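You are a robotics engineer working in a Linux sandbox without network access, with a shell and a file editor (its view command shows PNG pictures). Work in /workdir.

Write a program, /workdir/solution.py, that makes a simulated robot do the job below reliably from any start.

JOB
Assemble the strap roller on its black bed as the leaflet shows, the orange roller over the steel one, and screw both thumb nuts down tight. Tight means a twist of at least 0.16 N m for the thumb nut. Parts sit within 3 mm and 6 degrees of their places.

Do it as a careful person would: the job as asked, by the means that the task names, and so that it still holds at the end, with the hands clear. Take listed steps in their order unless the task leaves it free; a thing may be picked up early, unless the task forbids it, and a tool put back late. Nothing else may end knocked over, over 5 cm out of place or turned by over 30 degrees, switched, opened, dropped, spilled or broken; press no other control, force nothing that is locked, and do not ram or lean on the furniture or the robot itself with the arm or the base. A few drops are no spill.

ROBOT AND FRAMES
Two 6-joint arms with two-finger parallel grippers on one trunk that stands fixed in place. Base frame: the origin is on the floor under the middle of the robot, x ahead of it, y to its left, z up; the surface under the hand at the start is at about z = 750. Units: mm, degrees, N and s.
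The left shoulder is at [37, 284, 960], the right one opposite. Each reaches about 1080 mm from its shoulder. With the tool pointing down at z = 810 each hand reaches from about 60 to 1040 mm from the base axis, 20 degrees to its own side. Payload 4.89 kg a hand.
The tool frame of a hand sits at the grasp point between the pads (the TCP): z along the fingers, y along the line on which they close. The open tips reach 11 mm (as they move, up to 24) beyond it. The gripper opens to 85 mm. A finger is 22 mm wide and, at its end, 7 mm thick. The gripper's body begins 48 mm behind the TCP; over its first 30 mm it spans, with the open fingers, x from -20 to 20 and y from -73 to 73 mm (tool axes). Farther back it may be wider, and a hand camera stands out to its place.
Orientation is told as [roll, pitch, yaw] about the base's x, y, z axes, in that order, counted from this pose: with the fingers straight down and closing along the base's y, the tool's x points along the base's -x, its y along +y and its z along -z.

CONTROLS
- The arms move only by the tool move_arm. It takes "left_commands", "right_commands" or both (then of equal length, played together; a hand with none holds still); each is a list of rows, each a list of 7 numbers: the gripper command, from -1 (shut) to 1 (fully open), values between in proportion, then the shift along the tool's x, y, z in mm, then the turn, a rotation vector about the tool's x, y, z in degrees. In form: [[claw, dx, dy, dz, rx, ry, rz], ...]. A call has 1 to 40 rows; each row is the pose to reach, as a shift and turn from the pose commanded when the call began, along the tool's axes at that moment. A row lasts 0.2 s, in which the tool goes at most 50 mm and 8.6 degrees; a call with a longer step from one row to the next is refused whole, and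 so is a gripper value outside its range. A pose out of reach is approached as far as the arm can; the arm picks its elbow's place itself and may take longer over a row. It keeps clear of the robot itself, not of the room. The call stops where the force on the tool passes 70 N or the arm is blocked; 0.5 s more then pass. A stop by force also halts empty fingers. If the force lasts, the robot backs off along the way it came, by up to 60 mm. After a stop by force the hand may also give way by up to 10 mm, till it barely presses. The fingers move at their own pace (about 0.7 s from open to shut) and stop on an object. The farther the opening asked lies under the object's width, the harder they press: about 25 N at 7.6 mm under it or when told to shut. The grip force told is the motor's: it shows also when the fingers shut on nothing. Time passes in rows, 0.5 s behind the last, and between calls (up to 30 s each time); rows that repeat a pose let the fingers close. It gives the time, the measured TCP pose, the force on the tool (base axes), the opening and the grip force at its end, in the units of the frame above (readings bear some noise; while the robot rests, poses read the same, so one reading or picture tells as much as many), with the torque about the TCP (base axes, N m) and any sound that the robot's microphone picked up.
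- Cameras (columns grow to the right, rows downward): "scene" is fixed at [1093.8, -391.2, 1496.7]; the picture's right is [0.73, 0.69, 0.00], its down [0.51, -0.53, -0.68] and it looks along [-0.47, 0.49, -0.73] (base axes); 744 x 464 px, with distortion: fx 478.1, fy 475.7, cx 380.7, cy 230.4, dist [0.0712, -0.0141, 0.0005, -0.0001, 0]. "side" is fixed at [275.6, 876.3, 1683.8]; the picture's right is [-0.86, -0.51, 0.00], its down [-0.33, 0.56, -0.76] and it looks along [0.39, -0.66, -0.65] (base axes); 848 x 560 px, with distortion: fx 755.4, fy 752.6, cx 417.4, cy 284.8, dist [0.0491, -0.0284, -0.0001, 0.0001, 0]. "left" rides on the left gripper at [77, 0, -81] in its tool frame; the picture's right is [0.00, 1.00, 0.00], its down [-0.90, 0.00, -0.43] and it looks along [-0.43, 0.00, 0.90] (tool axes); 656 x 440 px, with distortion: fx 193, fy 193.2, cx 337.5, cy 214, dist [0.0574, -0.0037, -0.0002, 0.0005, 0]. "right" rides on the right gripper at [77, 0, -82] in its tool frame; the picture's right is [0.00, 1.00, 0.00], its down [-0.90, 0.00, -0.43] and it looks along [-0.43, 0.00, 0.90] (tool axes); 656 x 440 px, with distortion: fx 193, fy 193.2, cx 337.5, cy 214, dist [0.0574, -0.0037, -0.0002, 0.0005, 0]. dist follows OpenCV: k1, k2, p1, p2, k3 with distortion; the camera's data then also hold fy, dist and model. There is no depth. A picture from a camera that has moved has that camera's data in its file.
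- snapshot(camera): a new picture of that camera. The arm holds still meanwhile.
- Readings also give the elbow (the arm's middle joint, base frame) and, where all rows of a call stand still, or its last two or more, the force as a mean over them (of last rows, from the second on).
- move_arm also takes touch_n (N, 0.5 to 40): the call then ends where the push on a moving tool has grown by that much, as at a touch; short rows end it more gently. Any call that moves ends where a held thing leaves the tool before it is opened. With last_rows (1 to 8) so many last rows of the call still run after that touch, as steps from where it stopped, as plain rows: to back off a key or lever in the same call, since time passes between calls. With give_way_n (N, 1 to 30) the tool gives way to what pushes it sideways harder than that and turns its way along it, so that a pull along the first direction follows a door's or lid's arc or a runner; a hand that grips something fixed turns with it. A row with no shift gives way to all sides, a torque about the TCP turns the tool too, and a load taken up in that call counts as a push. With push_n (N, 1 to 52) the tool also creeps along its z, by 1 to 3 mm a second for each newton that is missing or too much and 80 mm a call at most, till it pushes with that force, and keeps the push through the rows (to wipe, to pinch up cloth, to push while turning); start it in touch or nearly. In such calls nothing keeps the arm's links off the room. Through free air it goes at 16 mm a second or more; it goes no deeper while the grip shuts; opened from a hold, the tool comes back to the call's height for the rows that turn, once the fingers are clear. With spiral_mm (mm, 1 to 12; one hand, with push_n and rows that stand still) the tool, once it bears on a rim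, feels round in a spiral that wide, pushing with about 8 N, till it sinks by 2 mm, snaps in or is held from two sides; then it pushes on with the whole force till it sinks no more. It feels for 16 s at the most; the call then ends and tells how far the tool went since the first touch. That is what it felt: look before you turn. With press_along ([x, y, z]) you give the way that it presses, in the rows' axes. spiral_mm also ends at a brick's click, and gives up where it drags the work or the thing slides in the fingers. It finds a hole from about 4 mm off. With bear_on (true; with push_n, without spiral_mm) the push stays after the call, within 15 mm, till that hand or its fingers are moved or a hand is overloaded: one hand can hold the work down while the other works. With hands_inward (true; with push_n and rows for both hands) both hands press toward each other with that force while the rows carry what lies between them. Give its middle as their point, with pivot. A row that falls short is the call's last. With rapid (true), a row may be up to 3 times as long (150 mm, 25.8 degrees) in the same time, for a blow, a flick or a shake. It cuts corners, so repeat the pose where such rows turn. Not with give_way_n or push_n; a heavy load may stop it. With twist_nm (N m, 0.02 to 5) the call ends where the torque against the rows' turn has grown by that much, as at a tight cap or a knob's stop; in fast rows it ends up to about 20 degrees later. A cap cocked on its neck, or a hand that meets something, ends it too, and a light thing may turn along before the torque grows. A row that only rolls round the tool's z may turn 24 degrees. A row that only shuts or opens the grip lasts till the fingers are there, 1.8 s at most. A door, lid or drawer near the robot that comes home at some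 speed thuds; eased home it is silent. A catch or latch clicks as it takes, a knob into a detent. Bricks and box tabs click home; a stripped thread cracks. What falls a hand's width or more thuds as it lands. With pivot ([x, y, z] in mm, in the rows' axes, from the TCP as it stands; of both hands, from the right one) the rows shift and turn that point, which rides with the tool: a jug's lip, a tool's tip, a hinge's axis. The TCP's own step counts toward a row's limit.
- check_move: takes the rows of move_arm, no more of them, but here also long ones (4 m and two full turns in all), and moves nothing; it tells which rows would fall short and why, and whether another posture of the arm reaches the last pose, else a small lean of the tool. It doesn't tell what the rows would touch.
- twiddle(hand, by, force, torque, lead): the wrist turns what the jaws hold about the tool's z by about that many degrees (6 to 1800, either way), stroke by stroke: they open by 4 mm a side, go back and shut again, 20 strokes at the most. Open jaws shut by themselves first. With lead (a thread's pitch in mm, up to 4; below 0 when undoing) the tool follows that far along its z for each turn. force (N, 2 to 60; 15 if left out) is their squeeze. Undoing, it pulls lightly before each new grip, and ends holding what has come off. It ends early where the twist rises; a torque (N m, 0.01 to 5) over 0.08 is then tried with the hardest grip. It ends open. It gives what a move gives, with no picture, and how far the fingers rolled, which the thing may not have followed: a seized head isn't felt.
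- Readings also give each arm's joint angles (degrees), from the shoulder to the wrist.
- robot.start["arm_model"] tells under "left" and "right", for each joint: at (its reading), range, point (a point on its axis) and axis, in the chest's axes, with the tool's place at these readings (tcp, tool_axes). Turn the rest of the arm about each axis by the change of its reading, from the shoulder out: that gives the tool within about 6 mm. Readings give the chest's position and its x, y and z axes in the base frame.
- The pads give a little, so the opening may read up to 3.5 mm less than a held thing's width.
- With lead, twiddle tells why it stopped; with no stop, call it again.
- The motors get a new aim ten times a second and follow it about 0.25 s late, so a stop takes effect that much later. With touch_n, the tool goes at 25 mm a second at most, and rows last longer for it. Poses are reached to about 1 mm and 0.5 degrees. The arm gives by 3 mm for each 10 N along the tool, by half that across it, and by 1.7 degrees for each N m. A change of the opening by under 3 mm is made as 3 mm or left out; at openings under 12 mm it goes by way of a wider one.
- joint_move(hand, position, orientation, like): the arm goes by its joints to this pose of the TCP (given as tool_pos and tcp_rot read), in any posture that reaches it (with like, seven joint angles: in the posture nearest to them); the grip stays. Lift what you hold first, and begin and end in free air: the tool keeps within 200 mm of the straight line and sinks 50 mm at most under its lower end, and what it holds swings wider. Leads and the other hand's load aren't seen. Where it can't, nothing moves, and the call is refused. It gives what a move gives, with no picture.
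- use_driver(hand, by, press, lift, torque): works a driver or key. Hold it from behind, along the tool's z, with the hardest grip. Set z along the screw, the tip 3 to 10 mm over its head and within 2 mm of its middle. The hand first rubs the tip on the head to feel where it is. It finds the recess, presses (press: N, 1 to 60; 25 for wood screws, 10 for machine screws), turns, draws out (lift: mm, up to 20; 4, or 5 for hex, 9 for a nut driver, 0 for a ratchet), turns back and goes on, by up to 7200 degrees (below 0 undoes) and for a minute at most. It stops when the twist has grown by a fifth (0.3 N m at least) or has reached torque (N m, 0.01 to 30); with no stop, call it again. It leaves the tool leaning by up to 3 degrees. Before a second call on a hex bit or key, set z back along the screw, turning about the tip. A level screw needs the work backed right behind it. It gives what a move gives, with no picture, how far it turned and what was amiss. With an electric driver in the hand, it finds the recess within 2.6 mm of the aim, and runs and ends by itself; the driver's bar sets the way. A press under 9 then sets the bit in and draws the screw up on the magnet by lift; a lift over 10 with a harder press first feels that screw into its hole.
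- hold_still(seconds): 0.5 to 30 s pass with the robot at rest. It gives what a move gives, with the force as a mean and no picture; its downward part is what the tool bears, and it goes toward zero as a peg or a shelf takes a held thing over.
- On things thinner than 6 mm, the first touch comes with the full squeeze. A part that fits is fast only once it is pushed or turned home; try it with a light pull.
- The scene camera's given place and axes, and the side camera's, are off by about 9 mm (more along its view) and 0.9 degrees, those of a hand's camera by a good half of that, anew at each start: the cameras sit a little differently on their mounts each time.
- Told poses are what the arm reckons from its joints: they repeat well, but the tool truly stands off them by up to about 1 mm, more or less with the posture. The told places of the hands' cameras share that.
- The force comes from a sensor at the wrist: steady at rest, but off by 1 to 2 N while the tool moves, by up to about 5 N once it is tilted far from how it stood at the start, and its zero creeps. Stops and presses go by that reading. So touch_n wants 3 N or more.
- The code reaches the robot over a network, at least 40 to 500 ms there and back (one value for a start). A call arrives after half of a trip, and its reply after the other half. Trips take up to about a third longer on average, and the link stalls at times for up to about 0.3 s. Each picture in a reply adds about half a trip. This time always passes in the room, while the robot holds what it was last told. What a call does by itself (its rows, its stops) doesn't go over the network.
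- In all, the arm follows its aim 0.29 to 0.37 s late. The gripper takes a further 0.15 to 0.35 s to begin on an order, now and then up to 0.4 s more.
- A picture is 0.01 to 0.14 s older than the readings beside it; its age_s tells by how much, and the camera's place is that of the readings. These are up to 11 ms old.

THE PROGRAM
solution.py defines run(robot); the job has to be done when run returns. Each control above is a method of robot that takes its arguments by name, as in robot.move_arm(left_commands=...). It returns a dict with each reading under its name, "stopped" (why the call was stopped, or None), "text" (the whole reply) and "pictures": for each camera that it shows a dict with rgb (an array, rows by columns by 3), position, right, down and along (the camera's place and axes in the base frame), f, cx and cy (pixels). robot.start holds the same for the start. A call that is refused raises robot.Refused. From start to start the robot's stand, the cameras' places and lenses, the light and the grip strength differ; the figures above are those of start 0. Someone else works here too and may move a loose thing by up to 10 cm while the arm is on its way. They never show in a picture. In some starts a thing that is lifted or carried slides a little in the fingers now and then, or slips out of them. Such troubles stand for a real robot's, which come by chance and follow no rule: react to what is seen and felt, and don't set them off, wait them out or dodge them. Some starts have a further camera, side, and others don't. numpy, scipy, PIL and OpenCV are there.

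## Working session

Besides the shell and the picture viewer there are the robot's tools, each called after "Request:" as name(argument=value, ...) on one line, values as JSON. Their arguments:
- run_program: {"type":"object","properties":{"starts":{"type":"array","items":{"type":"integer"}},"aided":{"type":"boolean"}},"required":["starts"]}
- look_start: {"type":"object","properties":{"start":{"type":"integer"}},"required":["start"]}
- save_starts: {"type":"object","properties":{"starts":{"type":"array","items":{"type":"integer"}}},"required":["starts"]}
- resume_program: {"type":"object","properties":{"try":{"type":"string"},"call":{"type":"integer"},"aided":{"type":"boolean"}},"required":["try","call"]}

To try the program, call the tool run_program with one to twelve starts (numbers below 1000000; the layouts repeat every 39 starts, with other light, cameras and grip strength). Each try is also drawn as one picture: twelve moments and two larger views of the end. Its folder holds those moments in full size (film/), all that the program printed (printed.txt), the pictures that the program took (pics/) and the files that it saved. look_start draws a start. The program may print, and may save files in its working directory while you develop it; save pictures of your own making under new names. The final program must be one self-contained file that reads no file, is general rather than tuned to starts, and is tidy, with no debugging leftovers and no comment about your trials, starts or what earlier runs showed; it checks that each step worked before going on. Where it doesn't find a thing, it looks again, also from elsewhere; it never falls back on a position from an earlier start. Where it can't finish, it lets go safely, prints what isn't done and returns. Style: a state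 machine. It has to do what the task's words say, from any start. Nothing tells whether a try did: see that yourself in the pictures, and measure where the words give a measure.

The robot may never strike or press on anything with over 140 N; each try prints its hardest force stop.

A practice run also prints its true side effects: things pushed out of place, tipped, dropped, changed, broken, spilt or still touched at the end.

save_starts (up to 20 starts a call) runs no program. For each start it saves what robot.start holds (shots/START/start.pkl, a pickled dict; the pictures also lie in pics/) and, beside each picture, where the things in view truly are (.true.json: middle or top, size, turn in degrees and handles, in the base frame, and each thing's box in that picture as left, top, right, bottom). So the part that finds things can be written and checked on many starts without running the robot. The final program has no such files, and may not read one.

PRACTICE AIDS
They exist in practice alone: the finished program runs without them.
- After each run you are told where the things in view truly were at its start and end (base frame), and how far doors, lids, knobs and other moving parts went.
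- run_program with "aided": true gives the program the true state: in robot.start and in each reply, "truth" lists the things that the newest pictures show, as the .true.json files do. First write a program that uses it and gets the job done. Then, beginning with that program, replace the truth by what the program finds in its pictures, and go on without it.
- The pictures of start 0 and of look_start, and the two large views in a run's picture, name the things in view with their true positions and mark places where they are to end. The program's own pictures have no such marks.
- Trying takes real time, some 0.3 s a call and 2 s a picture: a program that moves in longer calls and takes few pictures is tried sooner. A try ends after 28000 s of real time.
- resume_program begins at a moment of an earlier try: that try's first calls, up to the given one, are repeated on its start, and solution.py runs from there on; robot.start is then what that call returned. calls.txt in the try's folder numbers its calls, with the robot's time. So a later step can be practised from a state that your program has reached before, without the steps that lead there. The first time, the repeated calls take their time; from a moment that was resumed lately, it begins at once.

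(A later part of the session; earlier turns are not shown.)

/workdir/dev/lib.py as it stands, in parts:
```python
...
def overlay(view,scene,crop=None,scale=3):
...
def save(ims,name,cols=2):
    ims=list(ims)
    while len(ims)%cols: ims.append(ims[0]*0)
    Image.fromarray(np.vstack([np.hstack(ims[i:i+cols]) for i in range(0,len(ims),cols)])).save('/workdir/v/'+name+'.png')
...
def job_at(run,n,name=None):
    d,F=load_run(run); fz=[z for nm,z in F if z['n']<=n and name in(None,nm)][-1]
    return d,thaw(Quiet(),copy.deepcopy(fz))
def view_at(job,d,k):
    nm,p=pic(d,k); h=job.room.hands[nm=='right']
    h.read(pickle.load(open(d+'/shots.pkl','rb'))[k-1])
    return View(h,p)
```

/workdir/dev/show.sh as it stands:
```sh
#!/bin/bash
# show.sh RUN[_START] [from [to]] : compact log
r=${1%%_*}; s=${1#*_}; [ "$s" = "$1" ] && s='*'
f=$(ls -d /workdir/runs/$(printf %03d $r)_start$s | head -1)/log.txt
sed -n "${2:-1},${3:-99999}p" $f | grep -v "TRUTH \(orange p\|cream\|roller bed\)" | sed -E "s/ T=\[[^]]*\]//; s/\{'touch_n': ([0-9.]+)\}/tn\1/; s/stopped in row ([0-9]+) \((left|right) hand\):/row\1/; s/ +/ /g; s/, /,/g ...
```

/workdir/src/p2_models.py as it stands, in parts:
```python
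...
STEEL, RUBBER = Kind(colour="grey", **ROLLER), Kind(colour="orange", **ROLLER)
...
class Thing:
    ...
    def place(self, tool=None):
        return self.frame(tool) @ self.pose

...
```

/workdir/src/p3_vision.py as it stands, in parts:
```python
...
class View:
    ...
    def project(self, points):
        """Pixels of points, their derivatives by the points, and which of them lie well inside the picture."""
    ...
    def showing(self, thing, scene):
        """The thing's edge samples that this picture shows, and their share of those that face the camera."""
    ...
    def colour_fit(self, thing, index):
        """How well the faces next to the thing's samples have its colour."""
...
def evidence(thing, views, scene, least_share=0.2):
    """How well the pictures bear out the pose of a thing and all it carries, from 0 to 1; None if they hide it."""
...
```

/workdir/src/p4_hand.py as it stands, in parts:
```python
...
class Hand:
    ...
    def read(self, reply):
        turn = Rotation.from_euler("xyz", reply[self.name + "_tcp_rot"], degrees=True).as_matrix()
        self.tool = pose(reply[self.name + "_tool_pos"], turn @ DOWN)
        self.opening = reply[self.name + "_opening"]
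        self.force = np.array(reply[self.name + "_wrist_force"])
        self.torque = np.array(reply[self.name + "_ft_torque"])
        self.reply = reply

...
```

```bash
cd /workdir && for d in runs/019* runs/020*; do echo $d $(grep "best steel" $d/log.txt | head -4 | sed -E 's/.*ev=([0-9.]+).*/\1/') '|' $(grep "best bridge" $d/log.txt | head -3 | sed -E 's/.*ev=([0-9.]+).*/\1/'); done; dev/show.sh 20_16 60 190 | grep -v "^ #" | cut -c1-150
```

```text
runs/019_start10 0.66 best steel of 0 none 0.64 0.71 | 0.77 best bridge of 0 none 0.73
runs/019_start3 0.56 best steel of 0 none 0.61 0.75 | 0.68 best bridge of 0 none 0.77
runs/019_start4 0.60 best steel of 0 none 0.71 0.55 | 0.68 best bridge of 0 none 0.78
runs/019_start5 0.55 best steel of 0 none 0.56 0.56 | 0.68 best bridge of 0 none 0.79
runs/019_start6 0.57 best steel of 0 none 0.53 0.49 | 0.68 best bridge of 0 none 0.73
runs/019_start7 0.65 best steel of 0 none 0.66 0.73 | 0.74 best bridge of 0 none 0.75
runs/019_start8 0.61 best steel of 0 none 0.69 0.49 | 0.71 best bridge of 0 none 0.80
runs/019_start9 0.63 best steel of 0 none 0.57 0.57 | 0.73 best bridge of 0 none 0.81
runs/020_start11 0.62 0.66 0.60 0.71 | 0.73 0.73 0.74
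runs/020_start12 0.63 0.64 0.62 0.62 | 0.75 0.76 0.79
runs/020_start13 0.62 0.58 0.58 0.38 | 0.72 0.81 0.74
runs/020_start14 0.61 0.64 0.58 0.59 | 0.71 0.77 0.81
runs/020_start15 0.66 0.72 0.76 0.76 | 0.76 0.76 0.80
runs/020_start16 0.33 0.29 best steel of 0 none 0.46 | 0.70 0.78 0.80
runs/020_start17 0.64 0.64 0.65 0.61 | 0.70 0.82 0.81
runs/020_start19 0.65 0.66 0.72 0.71 | 0.76 0.79 0.81
 pad [722.67 27.64 789.13 -0.04 0.04 -1.35]
 bridge [704.83 -90.57 788.71 0.03 -0.09 0.03]
 nut [ 816.82 -175.76 783.34 -0.03 0.05 16.66]
 nut [ 816.84 -235.84 783.33 -0.02 0.05 16.83]
 guide [ 729.77 -225.57 798.29 -0.14 0.06 90.1 ]
== choose [left cheek] #46 t=82.4
== search [left cheek] #46 t=82.4
 best steel of 6 ev=0.29 [829.43 135.44 793.57 -0.04 0.06 2.17] 
 best steel of 0 none
 best steel of 10 ev=0.46 [ 859.21 23.43 850.33 -23.18 -102.99 -108.69] 
 best steel of 6 none
 best steel of 0 none
 best steel of 10 ev=0.32 [ 865.65 -17.47 866.7 16.93 0.67 -179. ] 
 best steel of 6 ev=0.28 [835.64 110.17 789.46 -0.04 0.06 -1.94] 
 best steel of 0 none
 best steel of 10 ev=0.45 [855.59 -1.43 875.76 9.67 165.63 -10.06] 
 best steel of 6 ev=0.16 [831.04 -23.48 790.19 -0.07 0.06 0.15] 
 best steel of 0 none
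 best steel of 10 ev=0.29 [864.83 -10.97 867.57 1.9 170.89 -1.68] 
 best steel of 6 ev=0.43 [891.05 349.3 769.22 -0.09 -0.07 177.73] 
 best steel of 0 none
 best steel of 10 ev=0.39 [891.17 348.24 776.36 6.91 33.77 5.24] 
 best steel of 6 ev=0.32 [910.09 349.68 765.35 -0.03 0.06 3.11] 
 best steel of 0 none
 best steel of 10 ev=0.31 [ 901.18 353.5 763.94 3.16 -111.4 -4.85] 
 best steel of 6 ev=0.48 [816.86 -79.7 793.53 -0.05 0.05 -0.42] 
 best steel of 0 none
 best steel of 10 ev=0.37 [822.76 -78.88 804.66 -98.77 -8.18 149.74] 
 best steel of 6 ev=0.52 [816.67 -79.75 793.62 -0.03 0.06 -0.23] 
 best steel of 0 none
 best steel of 1 ev=0.52 [816.73 -79.71 793.57 0.07 -83.02 -0.2 ] 
== choose [left cheek] #110 t=256.9
 PLAN left cheek left w42.0 cost 2.2 lean 7 7 seat=True target [771.96 208.67 837.04 -0.03 0.1 -0.02] 0.3s
== approach [left cheek] #110 t=256.9
 best cheek of 1 ev=0.75 [805.97 304.2 812.22 -0.06 -0. -0.29] d=[ 1.11 -0.53 0.07 0.03 -0.02 -0.13]
 best cheek of 1 ev=0.75 [805.97 304.2 812.22 -0.05 -0. -0.29] d=[ 0. 0. 0.01 0. -0. 0. ]
 best pad of 1 ev=0.67 [723.56 303.95 788.8 -0.06 0.04 -0.24] d=[ 0.64 -1.06 -0. 0. 0. 1.33]
== make_room [left cheek] #115 t=274.1
== grasp [left cheek] #115 t=274.1
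== carry [left cheek] #118 t=282.0
 INJECT drop cheek [798.15 274.4 852.02 -0.06 -0. -0.29]
 TROUBLE Trouble('the part has left the fingers')
left cheek: the part has left the fingers
== recover [left cheek] #121 t=286.7
== choose [left cheek] #123 t=290.1
== search [left cheek] #123 t=290.1
 TRUTH slotted cheek (798.0,275.0,811.0) 89.0 0
 TRUTH strap guide (730.0,-225.0,798.0) 0.0 0
 best cheek of 6 ev=0.70 [798. 273.94 811.66 -0.05 0.07 -1.56] 
 best cheek of 4 ev=0.10 [770.63 210.49 837.88 -0.78 1.32 -1.09] 
 best cheek of 10 ev=0.69 [797.91 273.91 812.54 -0.06 -0.19 -1.27] 
 best cheek of 6 ev=0.71 [797.96 273.8 811.84 -0.09 0.06 -1.93] 
 best cheek of 4 ev=0.07 [772.4 209.05 835.54 0.31 -1.65 0.2 ] 
 best cheek of 1 ev=0.72 [797.96 273.63 811.99 -0.42 0. -2.05] 
== choose [left cheek] #138 t=321.1
 PLAN left cheek left w42.0 cost 2.3 lean 3 3 seat=True target [771.96 208.67 837.04 -0.03 0.1 -0.02] 0.1s
== approach [left cheek] #138 t=321.1
 best cheek of 1 ev=0.77 [798.46 273.65 811.88 -0.1 0.03 -1.16] d=[ 0.5 -0.15 0.04 -0.01 -0.03 0.77]
 best cheek of 1 ev=0.77 [798.46 273.65 811.89 -0.1 0.03 -1.16] d=[ 0. -0. 0. -0. -0. 0.]
 best pad of 1 ev=0.68 [723.58 304.61 788.8 -0.06 0.04 0.11] d=[ 0.66 -0.4 -0. 0. -0. 1.68]
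== make_room [left cheek] #142 t=332.3
== grasp [left cheek] #142 t=332.3
```

```bash
cd /workdir && dev/show.sh 20_16 36 62 | cut -c1-150 | grep -v "^ #.*move"; cat > dev/t21.py <<'EOF'
exec(open('dev/lib.py').read())
run=sys.argv[1]; n=int(sys.argv[2]); ks=[int(k) for k in sys.argv[3:]]
d,job=job_at(run,n); rm=job.room
steel=[p for p in rm.parts if p.kind is STEEL][0]
ims=[]
for k in ks:
    v=view_at(job,d,k); u=v.project(steel.place()[:3,3][None])[0][0].astype(int)
    print(k,evidence(steel,[v],rm.things),v.showing(steel,rm.things)[1],v.colour_fit(steel,v.showing(steel,rm.things)[0]))
    u=np.clip(u,[60,50],[596,390])
    c=(u[0]-60,u[1]-50,u[0]+60,u[1]+50)
    ims+= [overlay(v,[],c,4),overlay(v,rm.things,c,4)]
save(ims,'a',4)
EOF
python3 dev/t21.py 20_16 110 12 13 14 30 31 32 33 34
```

```text
 #36 pic 11 left [750.4,158.1,964.0] [0.1,0.6,-0.3]
 #39 pic 12 left [749.9,33.2,964.4] [-0.3,0.9,-0.3]
 #43 pic 13 right [763.0,-86.0,915.0] [-0.3,0.0,-0.1]
 #46 pic 14 right [763.0,-211.2,915.3] [0.0,0.2,0.1]
 best cheek of 6 ev=0.75 [804.97 304.47 812.3 -0.08 0.08 -0.24] 
 best cheek of 6 ev=0.73 [804.97 22.6 812.38 -0.02 0.06 -90.14] 
 best rubber of 6 ev=0.65 [757.18 -80.13 793.44 -0.1 0.07 -0.16] 
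 best pad of 6 ev=0.65 [723.08 305.09 788.6 -0.04 0.06 -2.33] 
 best pad of 6 ev=0.60 [723.01 27.57 789.09 -0.04 0.05 -1.34] 
 best nut of 4 ev=0.68 [ 817.02 -175.66 783.35 -0.05 0.05 17.5 ] 
 best nut of 4 ev=0.65 [ 816.97 -235.47 783.26 -0.04 0.05 17.41] 
 best guide of 6 ev=0.71 [ 730.07 -225.32 798.35 -0.11 0.02 90.06] 
 best steel of 6 ev=0.33 [825.58 -78.05 793.3 -0.03 0.06 12.29] 
 best bridge of 5 ev=0.70 [705.17 -90.39 788.82 -0.01 -0. -0.03] 
 CAL 13.4s bed [759.84 154.65 775.09 -0.03 0.1 -0.02] board [759.71 154.82 774.54 -0.04 0.06 -0.01] [array([ 8.18,-1.56,5.73,0.19,0.13,-0.39]),array([
 cheek [804.85 304.73 812.15 -0.09 0.02 -0.16]
 cheek [804.81 22.59 812.07 -0.06 -0.03 -90.23]
 rubber [756.92 -80.24 793.36 -0.25 0.07 -0.3 ]
 pad [722.92 305.01 788.8 -0.06 0.04 -1.57]
 pad [722.67 27.64 789.13 -0.04 0.04 -1.35]
 bridge [704.83 -90.57 788.71 0.03 -0.09 0.03]
 nut [ 816.82 -175.76 783.34 -0.03 0.05 16.66]
12 0.6222174307646938 0.8594594594594595 0.99930954
13 0.4669004068658409 0.9664429530201343 0.99822384
14 0.543829381179564 0.7572254335260116 1.0
30 0.47507645751021454 0.8579545454545454 0.99962693
31 0.4956623943910095 0.8857142857142857 1.0
32 0.5049386967957844 0.9005524861878453 1.0
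33 0.5502292444594671 0.9657534246575342 0.9995022
34 0.5682023035363102 0.8736263736263736 0.92582786
```

View /workdir/v/a.png

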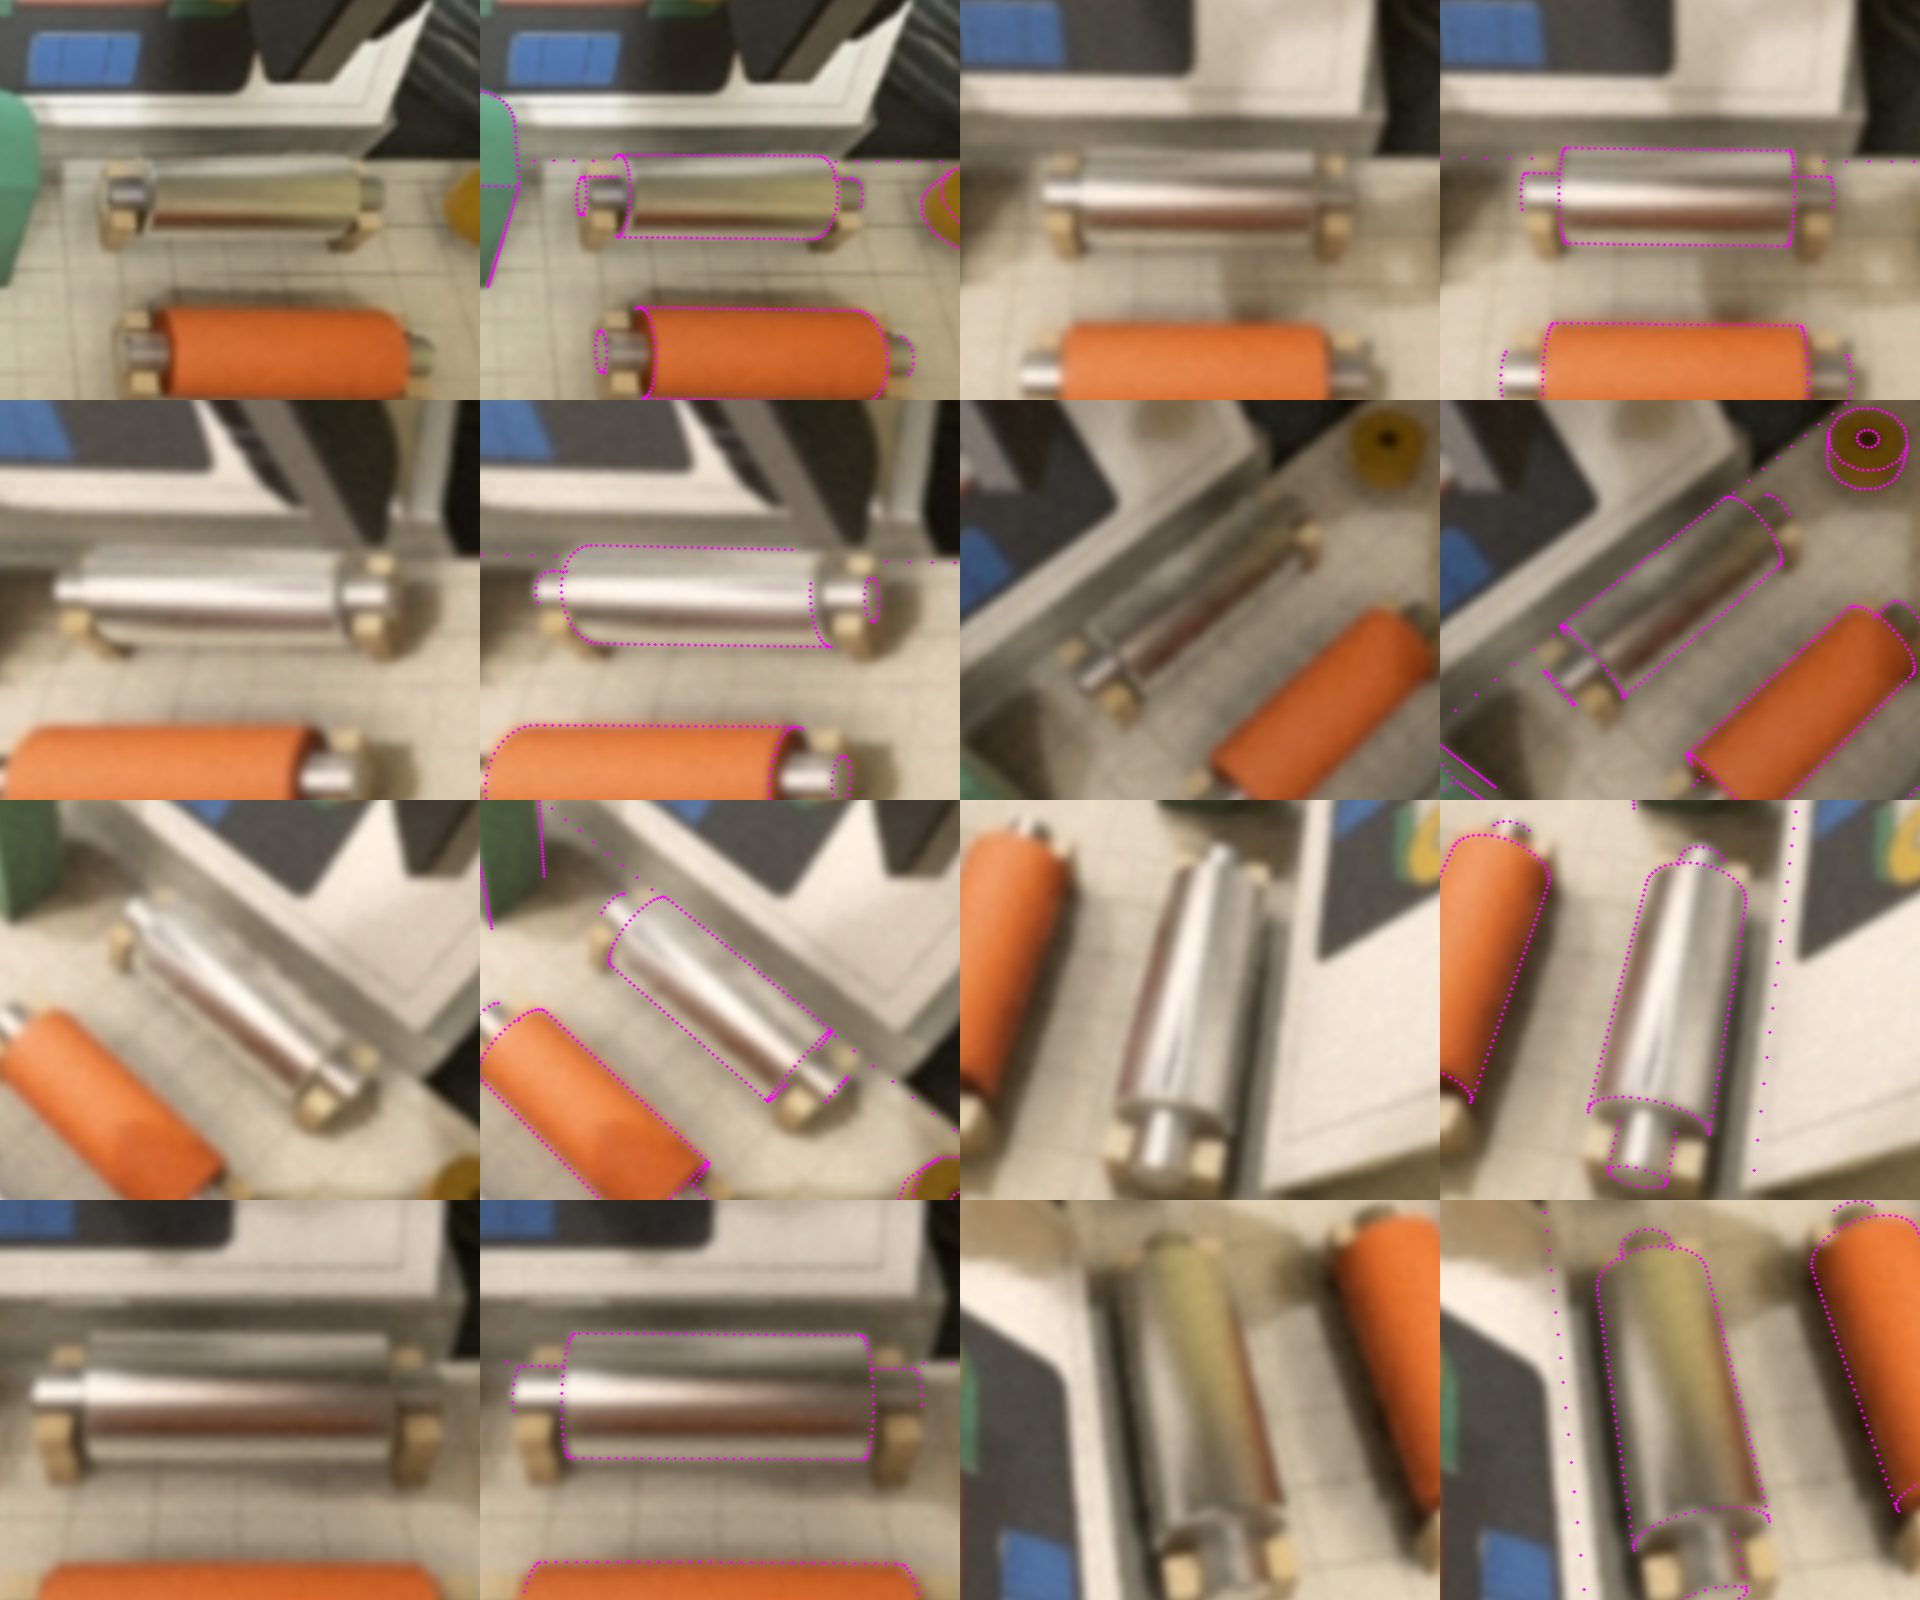

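```bash
cd /workdir && cat > dev/t22.py <<'EOF'
import re,glob,sys,numpy as np,collections
R=collections.defaultdict(list)
for r in sys.argv[1:]:
  for f in sorted(glob.glob(f'/workdir/runs/{r}_start*/log.txt')):
    L=open(f).read()
    for m in re.finditer(r'== (\w+) \[(.*?)\] #(\d+).*\n((?:(?!==).*\n)*)',L):
        st=m.group(1)
        if st not in('approach','align','check'): continue
        b=re.findall(r'best (\w+) of (\d+) (?:ev=([\d.]+) \[([^\]]*)\]|none)',m.group(4))
        if not b: continue
        if st=='check':
            R[('bed','check')]+=[float(x[2] or 0) for x in b if x[0]=='bed'][:1]
            b=[x for x in b if x[0]!='bed']
        if st=='align':
            R[('bed','align')]+=[float(x[2] or 0) for x in b if x[0]=='bed'][:1]
            R[(b[0][0],st)].append(max(float(x[2] or 0) for x in b[:2]))
        elif b: R[(b[0][0],st)].append(float(b[0][2] or 0))
for k in sorted(R): print(k,len(R[k]),sorted(R[k])[:14],'med',np.median(R[k]))
EOF
python3 dev/t22.py 019 020
```

```text
('bed', 'align') 148 [0.6, 0.61, 0.63, 0.63, 0.64, 0.65, 0.65, 0.65, 0.65, 0.65, 0.65, 0.66, 0.66, 0.66] med 0.73
('bed', 'check') 149 [0.57, 0.59, 0.59, 0.62, 0.62, 0.62, 0.64, 0.64, 0.64, 0.65, 0.65, 0.66, 0.66, 0.66] med 0.71
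('bridge', 'align') 14 [0.7, 0.72, 0.73, 0.73, 0.74, 0.75, 0.75, 0.75, 0.75, 0.76, 0.77, 0.79, 0.79, 0.81] med 0.75
('bridge', 'approach') 21 [0.64, 0.66, 0.7, 0.71, 0.74, 0.74, 0.74, 0.76, 0.76, 0.77, 0.78, 0.78, 0.78, 0.79] med 0.78
('bridge', 'check') 14 [0.7, 0.7, 0.72, 0.72, 0.75, 0.76, 0.76, 0.77, 0.79, 0.79, 0.8, 0.81, 0.81, 0.81] med 0.765
('cheek', 'align') 36 [0.66, 0.7, 0.71, 0.72, 0.72, 0.73, 0.73, 0.73, 0.73, 0.73, 0.73, 0.74, 0.74, 0.75] med 0.76
('cheek', 'approach') 42 [0.57, 0.62, 0.63, 0.63, 0.65, 0.66, 0.66, 0.68, 0.68, 0.68, 0.69, 0.69, 0.69, 0.69] med 0.73
('cheek', 'check') 33 [0.62, 0.67, 0.67, 0.67, 0.67, 0.69, 0.69, 0.7, 0.71, 0.72, 0.72, 0.73, 0.74, 0.74] med 0.75
('guide', 'align') 14 [0.31, 0.69, 0.7, 0.71, 0.72, 0.72, 0.73, 0.73, 0.73, 0.73, 0.74, 0.76, 0.76, 0.77] med 0.73
('guide', 'approach') 16 [0.47, 0.6, 0.7, 0.71, 0.72, 0.72, 0.72, 0.73, 0.73, 0.77, 0.77, 0.77, 0.77, 0.77] med 0.73
('guide', 'check') 10 [0.65, 0.69, 0.69, 0.7, 0.71, 0.72, 0.73, 0.74, 0.75, 0.77] med 0.715
('nut', 'align') 33 [0.65, 0.68, 0.68, 0.68, 0.68, 0.69, 0.7, 0.7, 0.7, 0.71, 0.71, 0.71, 0.72, 0.72] med 0.72
('nut', 'approach') 60 [0.61, 0.63, 0.66, 0.66, 0.68, 0.69, 0.69, 0.7, 0.7, 0.71, 0.71, 0.71, 0.71, 0.72] med 0.75
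('nut', 'check') 49 [0.35, 0.6, 0.6, 0.62, 0.63, 0.63, 0.63, 0.65, 0.65, 0.66, 0.66, 0.66, 0.67, 0.68] med 0.72
('pad', 'align') 50 [0.46, 0.51, 0.57, 0.57, 0.57, 0.6, 0.62, 0.64, 0.65, 0.65, 0.65, 0.65, 0.67, 0.67] med 0.72
('pad', 'approach') 51 [0.0, 0.31, 0.31, 0.44, 0.46, 0.47, 0.47, 0.57, 0.59, 0.6, 0.61, 0.62, 0.63, 0.63] med 0.67
('pad', 'check') 34 [0.21, 0.27, 0.28, 0.29, 0.31, 0.31, 0.32, 0.37, 0.39, 0.42, 0.45, 0.45, 0.47, 0.47] med 0.6
('rubber', 'align') 15 [0.56, 0.58, 0.6, 0.62, 0.63, 0.63, 0.65, 0.65, 0.65, 0.66, 0.68, 0.68, 0.69, 0.69] med 0.65
('rubber', 'approach') 20 [0.6, 0.61, 0.63, 0.64, 0.64, 0.64, 0.64, 0.65, 0.66, 0.67, 0.67, 0.67, 0.68, 0.68] med 0.67
('rubber', 'check') 13 [0.72, 0.73, 0.74, 0.74, 0.75, 0.77, 0.78, 0.78, 0.79, 0.79, 0.8, 0.82, 0.83] med 0.78
('steel', 'align') 16 [0.54, 0.56, 0.57, 0.57, 0.58, 0.62, 0.62, 0.63, 0.64, 0.64, 0.64, 0.66, 0.66, 0.68] med 0.635
('steel', 'approach') 21 [0.0, 0.48, 0.48, 0.49, 0.49, 0.52, 0.55, 0.56, 0.56, 0.57, 0.58, 0.58, 0.62, 0.64] med 0.58
('steel', 'check') 15 [0.61, 0.61, 0.65, 0.67, 0.71, 0.72, 0.72, 0.73, 0.73, 0.74, 0.76, 0.76, 0.78, 0.8] med 0.73
```

```bash
cd /workdir && grep -n -A8 "^== approach" runs/0{19,20}*/log.txt | grep "best \(steel\|pad\) of 1 none\|best steel of 1 ev=0.[0-4]\|guide of 1 ev=0.47"; grep -n -A8 "^== align" runs/0{19,20}*/log.txt | grep "best guide.*ev=0.[0-4]"
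```

```text
runs/019_start10/log.txt-220-      best steel of 1 none
runs/019_start6/log.txt-163-      best steel of 1 ev=0.49 [ 868.14 -181.1   793.17   -0.04    0.06   -0.02] d=[ 1.16 -0.56  0.04  0.01  0.   -0.  ]
runs/019_start6/log.txt-333-      best pad of 1 none
runs/019_start8/log.txt-162-      best steel of 1 ev=0.49 [816.89 -81.06 792.24  -0.06   0.07   1.68] d=[-0.12 -0.3   0.05 -0.02 -0.    1.98]
runs/020_start16/log.txt-321-      best steel of 1 ev=0.48 [815.9  -80.19 793.62  -0.04   0.06   1.5 ] d=[-0.77 -0.44 -0.   -0.01  0.    1.74]
runs/020_start16/log.txt-322-      best steel of 1 ev=0.48 [815.43 -80.23 793.61  -0.04   0.06   2.07] d=[-0.47 -0.04 -0.   -0.   -0.    0.57]
runs/020_start16/log.txt-373-      best steel of 1 ev=0.48 [803.06  16.33 797.14 -10.84 -30.95 -92.33] d=[-0.34  0.45 -0.13  0.    0.01 -0.15]
runs/020_start16/log.txt-374-      best steel of 1 ev=0.48 [802.98  16.34 797.13 -10.84 -30.95 -92.32] d=[-0.07  0.01 -0.01  0.    0.    0.01]
runs/020_start17/log.txt-1007-      best guide of 1 ev=0.47 [ 830.2  -274.66  798.     -0.01    0.08   90.41] d=[ 0.42  0.46 -0.18 -0.02 -0.    0.47]
runs/020_start17/log.txt-1008-      best guide of 1 ev=0.47 [ 830.2  -274.65  797.98   -0.02    0.08   90.42] d=[ 0.    0.01 -0.02 -0.   -0.    0.01]
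runs/020_start11/log.txt-957-      best guide of 1 ev=0.16 [   2.02   -0.37   13.71    2.1  -173.39    0.91] d=[ 0.99 -0.37 -1.01 -0.53 -0.89  1.32]
runs/020_start11/log.txt-958-      best guide of 3 ev=0.31 [   2.09   -0.01   26.67   -0.86 -129.5    -0.95] d=[ 1.06 -0.01 11.95  0.67 43.   -0.85]
runs/020_start11/log.txt-962-      best guide of 1 ev=0.20 [   2.63   -0.35   14.25    1.75 -170.67    0.27] d=[ 1.6  -0.35 -0.47 -0.13  1.83  1.07]
runs/020_start11/log.txt-971-      best guide of 1 ev=0.29 [   6.11    0.22   31.5    -0.66 -156.15   -0.29] d=[ 0.36  0.03  0.48  0.14  1.12 -0.76]
runs/020_start15/log.txt-1104-      best guide of 1 ev=0.41 [   2.24    0.19   16.37    0.59 -169.62   -0.05] d=[1.87 0.19 1.78 0.03 3.05 0.32]
runs/020_start19/log.txt-1030-      best guide of 1 ev=0.36 [   3.61    0.27   15.38    0.28 -160.24    0.23] d=[ 1.23  0.27  0.8  -0.28  4.57  0.44]
```

```bash
cd /workdir && dev/show.sh 19_10 205 250 | cut -c1-170; echo; dev/show.sh 20_11 940 1010 | cut -c1-170;  echo; dev/show.sh 20_17 995 1020 | cut -c1-170
```

```text
 #107 pic 24 left [772.1,59.0,897.2] [0.2,-0.1,0.1]
 TRUTH steel roller (772.0,56.0,825.0) 180.0 90
 best bed of 1 ev=0.72 [760.62 54.8 774.37 0.02 0.01 0.09] d=[0.45 0.21 0.2 0.02 0. 0.18]
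 best steel of 1 ev=0.61 [773.9 54.42 823.7 0.23 -0.15 -1.45] d=[ 1.63 -0.49 -1.34 0.67 -0.15 -1.38]
 TROUBLE Trouble('the part is not in its seat')
steel roller: the part is not in its seat
== recover [steel roller] #107 t=236.3
 #108 t=237.8 move l n=2 p=[772.1,59.0,897.3] r=[-0.3,-1.5,-90.1] F=[0.3,0.0,0.0] o=40.3 
 #109 t=239.8 move l n=6 p=[772.1,60.0,952.5] r=[-0.3,-1.5,-90.1] F=[0.6,-0.2,-0.2] o=40.3 
== choose [steel roller] #109 t=239.8
 PLAN steel roller right w30.0 cost 1.0 lean 8 8 seat=True target [ 772.55 54.95 825.36 -0.02 0.04 -179.91] 0.1s
== approach [steel roller] #109 t=239.8
 #110 t=243.9 move l n=16 p=[429.9,380.5,1100.2] r=[-0.2,-0.3,-0.1] F=[0.4,-0.2,0.0] o=40.3 
 #111 t=248.4 move r n=18 p=[774.2,44.4,891.0] r=[-0.2,-7.6,88.4] F=[0.3,0.0,0.3] o=46.3 
 #113 pic 25 right [774.3,44.2,891.2] [0.0,-0.3,0.4]
 best steel of 1 none
 best pad of 1 ev=0.74 [722.83 -72.71 788.45 0. -0.02 -0.54] d=[-0.35 -0.55 -0. -0. 0. -1.36]
== choose [steel roller] #113 t=249.5
== search [steel roller] #113 t=249.5
 #114 t=253.9 move r n=17 p=[430.4,-380.5,1099.5] r=[-0.2,-0.2,-0.2] F=[-0.1,-0.1,0.1] o=46.3 
 #115 t=257.6 move l n=14 p=[775.2,59.6,959.9] r=[0.0,0.2,-34.9] F=[0.1,-0.2,0.3] o=84.7 
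 #117 pic 26 left [775.1,59.7,959.8] [0.3,-0.2,0.3]
 #118 t=262.1 move l n=12 p=[769.7,58.1,960.1] r=[0.0,0.1,34.9] F=[0.0,0.0,0.0] o=84.7 
 #120 pic 27 left [769.7,58.2,960.0] [-0.1,-0.1,0.1]
 best steel of 6 ev=0.34 [701.58 46.08 793.14 0.02 0. -0.06] 
 best steel of 4 ev=0.59 [772.93 55.41 824.42 0.24 -4.76 0.42] 
== choose [orange roller] #120 t=263.2
 PLAN orange roller right w30.0 cost 0.8 lean 0 0 seat=True target [ 772.56 54.94 855.36 -0.02 0.04 -179.91] 0.1s
== approach [orange roller] #120 t=263.2
 #121 t=268.8 move l n=14 p=[429.5,380.4,1100.1] r=[-0.1,-0.3,0.0] F=[0.0,-0.1,0.0] o=84.7 
 #122 t=272.9 move r n=16 p=[758.6,-180.7,861.1] r=[-0.1,0.4,89.3] F=[0.0,-0.4,-0.4] o=46.3 
 #124 pic 28 right [758.6,-180.9,861.3] [-0.2,-0.2,-0.1]
 best rubber of 1 ev=0.70 [ 757.25 -181.02 793.09 0.01 -0.25 -179.94] d=[-0.25 -0.86 0.26 0.03 0. 0.43]
 best rubber of 1 ev=0.70 [ 757.26 -181.05 793.12 0.01 -0.25 -179.93] d=[ 0.01 -0.02 0.03 0. 0. 0.01]
 best nut of 1 ev=0.79 [ 817.38 -275.48 782.87 0.04 -0.01 14.38] d=[-0.07 0.23 0. -0. -0. 0.16]
 #125 t=275.2 move r n=1 p=[757.6,-181.3,862.5] r=[0.1,-0.1,90.3] F=[0.0,0.2,-0.3] o=46.3 
== make_room [orange roller] #125 t=275.2
== grasp [orange roller] #125 t=275.2
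 #126 t=279.0 move r n=14 tn5.0 p=[757.3,-181.3,807.2] r=[0.1,-0.1,90.3] F=[0.0,-0.2,0.5] o=46.3 
 #127 t=280.8 move r n=2 p=[757.3,-181.3,807.1] r=[0.1,-0.1,90.3] F=[0.1,-0.1,0.4] o=30.0 
 #128 t=282.6 move r n=5 tn15.0 p=[756.9,-181.6,832.1] r=[0.1,-0.1,90.3] F=[0.0,-0.3,-1.6] o=30.0 
== carry [orange roller] #128 t=282.6
 #129 t=288.2 move r n=23 p=[771.5,54.6,938.3] r=[0.1,-0.1,90.3] F=[0.1,-0.3,-1.7] o=30.0 
== align [orange roller] #129 t=288.2
 #131 pic 29 right [771.4,54.4,938.4] [0.0,-0.4,-1.6]
 TRUTH rubber roller (771.0,56.0,924.0) 175.0 90

== approach [strap guide] #550 t=1275.8
 #551 t=1279.7 move l n=13 p=[429.4,381.1,1098.6] r=[-0.1,-0.4,0.1] F=[0.5,0.0,0.4] o=38.9 
 #552 t=1283.7 move r n=16 p=[780.8,-233.7,866.6] r=[0.1,-7.2,89.8] F=[0.0,0.5,0.2] o=68.0 
 #554 pic 101 right [780.9,-234.0,866.8] [0.3,0.2,0.4]
 best guide of 1 ev=0.77 [ 779.56 -224.46 796.97 -0.23 0.06 89.68] d=[-0.17 0.75 0.06 -0.01 -0. -0.26]
 best guide of 1 ev=0.77 [ 779.56 -224.46 796.98 -0.24 0.07 89.66] d=[-0. -0.01 0.01 -0. -0. -0.02]
 #555 t=1286.0 move r n=1 p=[779.1,-232.7,866.5] r=[0.0,-7.2,89.8] F=[0.3,0.4,0.1] o=68.0 
== make_room [strap guide] #555 t=1286.0
== grasp [strap guide] #555 t=1286.0
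 #556 t=1289.7 move r n=14 tn5.0 p=[779.5,-225.4,811.7] r=[0.0,-7.2,89.8] F=[0.0,0.5,0.3] o=68.0 
 #557 t=1292.2 move r n=2 p=[779.6,-225.3,811.7] r=[-0.1,-7.3,89.8] F=[0.4,0.4,0.2] o=52.1 
 #558 t=1294.0 move r n=5 tn15.0 p=[779.4,-225.1,837.0] r=[-0.1,-7.3,89.8] F=[0.0,0.8,-0.7] o=52.1 
== carry [strap guide] #558 t=1294.0
 #559 t=1301.4 move r n=33 p=[779.2,155.0,865.1] r=[0.0,-7.6,-0.3] F=[0.0,0.8,-0.2] o=52.1 
== align [strap guide] #559 t=1301.4
 #561 pic 102 right [779.3,155.0,864.9] [0.0,0.9,-0.4]
 TRUTH strap guide (771.0,155.0,826.0) -90.0 45
 best guide of 1 ev=0.16 [ 2.02 -0.37 13.71 2.1 -173.39 0.91] d=[ 0.99 -0.37 -1.01 -0.53 -0.89 1.32]
 best guide of 3 ev=0.31 [ 2.09 -0.01 26.67 -0.86 -129.5 -0.95] d=[ 1.06 -0.01 11.95 0.67 43. -0.85]
 #562 t=1306.7 move r n=15 p=[749.2,128.7,894.3] r=[0.0,-7.5,-0.3] F=[0.3,0.8,-1.1] o=52.1 
 #564 pic 103 right [749.2,128.7,894.2] [0.1,0.8,-0.8]
 TRUTH strap guide (740.0,129.0,856.0) -90.0 45
 best guide of 1 ev=0.20 [ 2.63 -0.35 14.25 1.75 -170.67 0.27] d=[ 1.6 -0.35 -0.47 -0.13 1.83 1.07]
 best guide of 3 ev=0.36 [ 5.75 0.19 31.02 0.34 -157.28 0.11] d=[ 4.72 0.19 16.3 -0.1 15.23 0.14]
== replan [strap guide] #564 t=1307.8
 PLAN strap guide right w52 cost 1.1 lean 8 23 seat=True target [779.84 155.33 821.63 -0. 0.04 -0.16] 0.0s
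== carry [strap guide] #564 t=1307.8
 #565 t=1311.8 move r n=14 p=[773.7,154.9,880.8] r=[0.0,-22.9,-0.3] F=[0.0,1.5,0.5] o=52.1 
== align [strap guide] #565 t=1311.8
 #567 pic 104 right [773.7,154.9,880.7] [0.1,1.2,0.4]
 TRUTH strap guide (775.0,155.0,842.0) -90.0 29
 best guide of 1 ev=0.29 [ 6.11 0.22 31.5 -0.66 -156.15 -0.29] d=[ 0.36 0.03 0.48 0.14 1.12 -0.76]
 best guide of 3 ev=0.77 [ 13.85 -0.17 36.08 -0.27 -127.57 -0.62] d=[ 8.1 -0.36 5.06 0.42 29.71 -0.57]
== replan [strap guide] #567 t=1312.9
 PLAN strap guide right w52 cost 5.7 lean 23 52 seat=True target [779.84 155.33 821.63 -0. 0.04 -0.16] 0.0s
== carry [strap guide] #567 t=1312.9
 #568 t=1317.4 move r n=16 p=[759.8,155.0,883.1] r=[0.9,-52.5,-0.8] F=[0.3,2.7,0.8] o=52.1 
== align [strap guide] #568 t=1317.4
 #570 pic 105 right [759.8,155.0,882.9] [0.3,2.8,0.8]
 TRUTH strap guide (781.0,155.0,850.0) -90.0 0
 best guide of 1 ev=0.71 [ 13.52 -0.08 36.99 -0.2 -127.96 -0.62] d=[-0.34 0.08 0.91 0.02 -0.39 0.05]
 best guide of 3 ev=0.70 [ 13.22 -0.16 37.5 -0.29 -128.28 -0.74] d=[-0.63 0.01 1.42 0.08 -0.71 -0.06]
 best bed of 1 ev=0.78 [810.04 155.24 773.47 -0.02 -0.01 -0.12] d=[ 0.23 -0. 0.36 -0.02 -0.06 0.05]
 #571 t=1320.3 move r n=2 p=[759.4,154.6,871.1] r=[0.8,-52.4,-0.7] F=[0.6,2.6,1.1] o=52.1 
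 #572 t=1321.3 move r n=1 p=[759.4,154.6,871.2] r=[0.9,-52.4,-0.8] F=[0.5,2.6,1.2] o=52.1 
 settled err [ 0.29 -0.53 -0.2 0.05 -0.35 -0.03]
== lower [strap guide] #572 t=1321.3
 #573 t=1322.7 move r n=3 tn5.0 p=[759.0,154.8,866.3] r=[0.9,-52.3,-0.7] F=[0.6,2.3,1.0] o=52.1 
 INJECT drop guide [780. 155.04 832.99 0.03 -0.26 -0.06]
 #574 t=1324.3 move r n=2 p=[759.1,154.8,866.3] r=[0.9,-52.3,-0.7] F=[0.7,2.3,1.7] o=59.1 
 #575 t=1325.5 move r n=2 p=[759.1,154.8,866.3] r=[0.9,-52.3,-0.7] F=[0.5,2.2,1.6] o=59.1 
 TROUBLE Trouble('the part has left the fingers')
strap guide: the part has left the fingers
== recover [strap guide] #575 t=1325.5
 #576 t=1326.8 move r n=2 p=[759.1,154.8,866.3] r=[0.9,-52.3,-0.7] F=[0.9,2.3,1.6] o=59.1 
 #577 t=1328.8 move r n=6 p=[715.8,154.6,900.0] r=[0.9,-52.3,-0.7] F=[1.0,1.9,1.5] o=59.1 
== choose [strap guide] #577 t=1328.8
== search [strap guide] #577 t=1328.8
 #578 t=1333.2 move r n=18 p=[429.0,-380.1,1099.4] r=[0.2,-0.2,0.2] F=[0.1,0.6,-0.2] o=59.1 
 #579 t=1336.6 move l n=12 p=[767.3,161.6,965.5] r=[-0.4,0.1,-44.9] F=[-0.3,0.7,-0.6] o=85.3 
 #581 pic 106 left [767.8,161.8,965.5] [-0.7,0.7,-0.4]
 TRUTH strap guide (780.0,155.0,823.0) -89.0 0
 #582 t=1342.2 move l n=17 p=[762.8,160.6,927.8] r=[-7.1,-3.5,45.0] F=[0.3,1.4,0.0] o=85.3 
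 #584 pic 107 left [762.8,160.5,927.8] [0.3,1.5,0.3]
 best guide of 0 none
 best guide of 4 ev=0.72 [779.54 154.69 823.31 0.03 -0.64 1. ] 
 best guide of 6 ev=0.47 [781.09 151.68 829.79 -37.7 63.12 -48.62] 
 #585 t=1349.0 move l n=11 p=[784.3,139.3,949.2] r=[0.1,-10.1,99.7] F=[-1.1,0.5,-0.6] o=85.3 
 #587 pic 108 left [784.3,139.2,949.1] [-0.9,0.4,-0.7]
 #588 t=1355.9 move l n=24 p=[767.3,153.7,913.0] r=[0.4,-20.1,-0.4] F=[0.1,2.3,-0.7] o=85.3 
 #590 pic 109 left [767.2,153.8,913.3] [0.2,2.2,-0.7]

 #572 t=1414.2 move l n=6 p=[872.8,166.3,990.1] r=[-0.2,-0.1,-46.9] F=[0.4,-0.9,-1.2] o=39.1 
== check [left thumb nut] #572 t=1414.2
 #574 pic 104 left [872.8,166.3,990.1] [0.2,-1.1,-0.9]
 best bed of 1 ev=0.76 [859.89 104.89 774.58 0.01 0.02 -0.8 ] d=[-0.09 -0.28 0.1 -0.04 0.02 -0.29]
 best nut of 3 ev=0.65 [873.2 165.7 912.85 -0.51 0.16 65.16] d=[ 0.16 -0.41 0.02 -0.38 -0.07 0.01]
 CHECK left thumb nut off [ 0.68 -0.27 1.82 -0.56 -0.11 5.67] seated True
== choose [strap guide] #574 t=1415.4
 PLAN strap guide right w52.0 cost 1.9 lean 15 15 seat=True target [829.91 105.3 823.09 0.01 0.02 -0.8 ] 0.1s
== approach [strap guide] #574 t=1415.4
 #575 t=1419.7 move l n=14 p=[429.5,378.3,1100.9] r=[-0.1,0.0,0.0] F=[-0.3,-0.8,-0.4] o=39.1 
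 #576 t=1424.0 move r n=16 p=[829.6,-291.5,865.4] r=[0.2,-14.8,90.0] F=[0.4,-1.7,-0.8] o=68.3 
 #578 pic 105 right [829.5,-291.7,865.6] [0.6,-1.7,-0.5]
 best guide of 1 ev=0.47 [ 830.2 -274.66 798. -0.01 0.08 90.41] d=[ 0.42 0.46 -0.18 -0.02 -0. 0.47]
 best guide of 1 ev=0.47 [ 830.2 -274.65 797.98 -0.02 0.08 90.42] d=[ 0. 0.01 -0.02 -0. -0. 0.01]
 #579 t=1426.6 move r n=1 p=[830.6,-291.3,865.3] r=[0.2,-14.8,90.5] F=[0.6,-1.5,-0.3] o=68.3 
== make_room [strap guide] #579 t=1426.6
== grasp [strap guide] #579 t=1426.6
 #580 t=1430.3 move r n=14 tn5.0 p=[830.4,-277.1,811.7] r=[0.2,-14.8,90.5] F=[0.8,-1.6,-0.5] o=68.3 
 #581 t=1432.8 move r n=2 p=[830.3,-277.2,811.6] r=[0.2,-14.8,90.5] F=[0.5,-1.4,-0.2] o=52.0 
 #582 t=1434.7 move r n=5 tn15.0 p=[830.0,-277.0,836.6] r=[0.2,-14.8,90.5] F=[1.0,-1.7,-2.1] o=52.0 
== carry [strap guide] #582 t=1434.7
 #583 t=1436.7 move r n=5 p=[828.8,-203.2,852.2] r=[0.8,-12.3,72.9] F=[0.5,-1.5,-1.5] o=52.0 
 INJECT drop guide [ 829.19 -201.29 838.51 -1.09 2.6 72.94]
 #584 t=1438.3 move r n=2 p=[829.0,-203.3,852.3] r=[1.0,-12.1,72.9] F=[0.9,-1.7,-0.6] o=59.5 
 #585 t=1439.6 move r n=2 p=[829.0,-203.3,852.3] r=[1.0,-12.1,72.9] F=[0.9,-1.8,-0.5] o=59.5 
 TROUBLE Trouble('the part has left the fingers')
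```

```bash
cd /workdir && python3 dev/t19.py 20_11 559 101 102 103 104; dev/show.sh 20_15 1085 1112 | cut -c1-170; echo; dev/show.sh 20_19 1005 1036 | cut -c1-170; grep -n "55[6-9]\|56[0-2]" runs/020_start11/calls.txt | head -12
```

```text
 best guide of 1 ev=0.75 [ 710.56 -246.99 798.18 0.32 -0.08 150.02] d=[-0.46 -0.33 -0.02 -0.02 -0.02 0.03]
== choose [strap guide] #660 t=1596.1
 PLAN strap guide right w52.0 cost 1.2 lean 7 8 seat=True target [729.38 105.24 822.76 0.02 -0.06 -0.42] 0.1s
== approach [strap guide] #660 t=1596.1
 #661 t=1599.7 move r n=12 p=[703.9,-243.2,868.0] r=[0.0,-7.1,-30.1] F=[0.4,0.8,-0.5] o=68.5 
 #663 pic 128 right [704.0,-243.2,867.9] [0.1,0.9,-0.1]
 best guide of 1 ev=0.77 [ 710.6 -246.76 798.17 0.31 -0.07 149.82] d=[ 0.04 0.23 -0.01 -0.01 -0.01 -0.2 ]
 best guide of 1 ev=0.77 [ 710.6 -246.76 798.17 0.3 -0.07 149.82] d=[ 0. 0. -0. -0. -0. -0.]
 #664 t=1602.0 move r n=1 p=[704.0,-243.2,868.0] r=[0.0,-7.1,-30.1] F=[0.4,0.6,-0.2] o=68.5 
== make_room [strap guide] #664 t=1602.0
== grasp [strap guide] #664 t=1602.0
 #665 t=1605.6 move r n=14 tn5.0 p=[709.5,-245.9,812.6] r=[0.0,-7.1,-30.1] F=[0.3,1.0,-0.3] o=68.5 
 #666 t=1608.0 move r n=2 p=[709.5,-245.8,812.7] r=[0.0,-7.1,-30.1] F=[0.3,0.9,-0.3] o=52.0 
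 #667 t=1609.7 move r n=5 tn15.0 p=[709.7,-246.3,838.3] r=[0.0,-7.1,-30.1] F=[0.2,0.9,-1.9] o=52.0 
== carry [strap guide] #667 t=1609.7
 #668 t=1615.5 move r n=25 p=[727.8,105.5,864.4] r=[-0.1,-7.3,-0.2] F=[0.2,1.0,-1.3] o=52.0 
== align [strap guide] #668 t=1615.5
 #670 pic 129 right [727.8,105.5,864.6] [0.4,1.1,-1.3]
 TRUTH strap guide (729.0,106.0,844.0) -90.0 3
 best guide of 1 ev=0.41 [ 2.24 0.19 16.37 0.59 -169.62 -0.05] d=[1.87 0.19 1.78 0.03 3.05 0.32]
 best guide of 3 ev=0.73 [ 1.14 0.35 20.03 -0.04 -170.05 -0.52] d=[ 0.77 0.35 5.43 0.33 2.62 -0.13]
== replan [strap guide] #670 t=1616.9
 PLAN strap guide right w52 cost 0.4 lean 7 10 seat=True target [729.38 105.24 822.76 0.02 -0.06 -0.42] 0.0s
== carry [strap guide] #670 t=1616.9
 #671 t=1620.3 move r n=11 p=[726.9,105.2,869.7] r=[-0.1,-9.8,-0.2] F=[0.0,0.8,-1.0] o=52.0 
== align [strap guide] #671 t=1620.3
 #673 pic 130 right [727.0,105.2,870.0] [0.2,1.0,-1.1]
 TRUTH strap guide (729.0,105.0,849.0) -90.0 0

 #580 t=1396.2 move r n=17 p=[774.1,-177.2,892.0] r=[0.2,-19.9,-0.2] F=[1.0,0.3,-0.2] o=85.3 
 #582 pic 113 right [774.2,-177.2,892.0] [1.0,0.1,-0.2]
 #583 t=1401.8 move r n=17 p=[770.8,-182.1,890.9] r=[0.0,-10.1,-100.1] F=[-0.6,0.2,-0.3] o=85.3 
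 #585 pic 114 right [770.8,-182.0,891.0] [-0.3,0.4,-0.5]
 best guide of 6 ev=0.72 [ 778.34 -172.03 798.97 -0.05 0.07 75.4 ] 
 best guide of 4 ev=0.13 [786.12 155.48 831.24 -3.52 4.37 -8.2 ] 
 best guide of 1 ev=0.72 [ 778.41 -172.08 799.2 -0.44 -0.08 75.35] 
== choose [strap guide] #585 t=1403.0
 PLAN strap guide right w52.0 cost 1.7 lean 15 15 seat=True target [781.73 155.74 823.35 0.02 0.08 -0.45] 0.1s
== approach [strap guide] #585 t=1403.0
 #586 t=1414.9 move r n=29 p=[774.5,-186.8,866.7] r=[0.2,-15.1,75.2] F=[-0.9,0.8,0.3] o=68.4 
 #588 pic 115 right [774.4,-186.7,866.6] [-0.7,0.8,0.5]
 best guide of 1 ev=0.73 [ 778.23 -172. 798.9 -0.06 0.07 75.33] d=[-0.11 0.03 -0.07 -0.01 -0. -0.07]
 best guide of 1 ev=0.73 [ 778.23 -171.97 798.89 -0.06 0.07 75.3 ] d=[ 0.01 0.03 -0.01 -0. -0. -0.03]
 #589 t=1417.4 move r n=1 p=[774.4,-186.7,866.6] r=[0.2,-15.1,75.1] F=[-0.9,0.7,0.6] o=68.4 
== make_room [strap guide] #589 t=1417.4
== grasp [strap guide] #589 t=1417.4
 #590 t=1421.0 move r n=14 tn5.0 p=[778.1,-173.5,813.6] r=[0.2,-15.1,75.1] F=[-1.3,0.8,0.4] o=68.4 
 #591 t=1423.5 move r n=2 p=[778.0,-173.5,813.6] r=[0.2,-15.1,75.1] F=[-1.1,0.7,0.6] o=52.0 
 #592 t=1425.3 move r n=5 tn15.0 p=[777.6,-173.4,838.4] r=[0.2,-15.1,75.1] F=[-1.1,1.2,-0.8] o=52.0 
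== carry [strap guide] #592 t=1425.3
 #593 t=1432.2 move r n=30 p=[780.4,156.4,867.2] r=[0.0,-14.8,-0.5] F=[0.7,0.1,-0.8] o=52.0 
== align [strap guide] #593 t=1432.2
 #595 pic 116 right [780.4,156.3,867.2] [0.6,0.1,-0.8]
 TRUTH strap guide (781.0,156.0,848.0) -90.0 0
 best guide of 1 ev=0.36 [ 3.61 0.27 15.38 0.28 -160.24 0.23] d=[ 1.23 0.27 0.8 -0.28 4.57 0.44]
 best guide of 3 ev=0.73 [ 3.7 0.22 17.5 0.11 -166.31 -0.26] d=[ 1.33 0.22 2.91 0.04 -1.5 0.27]
 best bed of 1 ev=0.79 [811.73 155.05 775.6 0.02 0.04 -0.42] d=[ 0.07 -0.47 0.79 0.01 -0.04 0.03]
 #596 t=1435.1 move r n=2 p=[781.3,155.2,858.4] r=[0.6,-13.5,-0.6] F=[0.4,-0.1,-1.2] o=52.0 
 #597 t=1436.1 move r n=1 p=[781.7,155.5,859.0] r=[0.6,-13.5,-0.6] F=[0.4,0.0,-1.3] o=52.0 
 #598 t=1437.3 move r n=2 p=[780.9,154.8,858.6] r=[-0.1,-13.7,0.0] F=[0.6,0.2,-0.5] o=52.0 
 settled err [-0.23 -0.18 0.54 -0.29 -0.05 0.3 ]
241:241 556.4 s hold_still
242:242 556.5 s snapshot
243:243 557.6 s move_arm
244:244 561.2 s move_arm
556:556 1289.7 s move_arm
557:557 1292.2 s move_arm
558:558 1294.0 s move_arm
559:559 1301.4 s move_arm
560:560 1302.6 s hold_still
561:561 1302.7 s snapshot
562:562 1306.7 s move_arm
```

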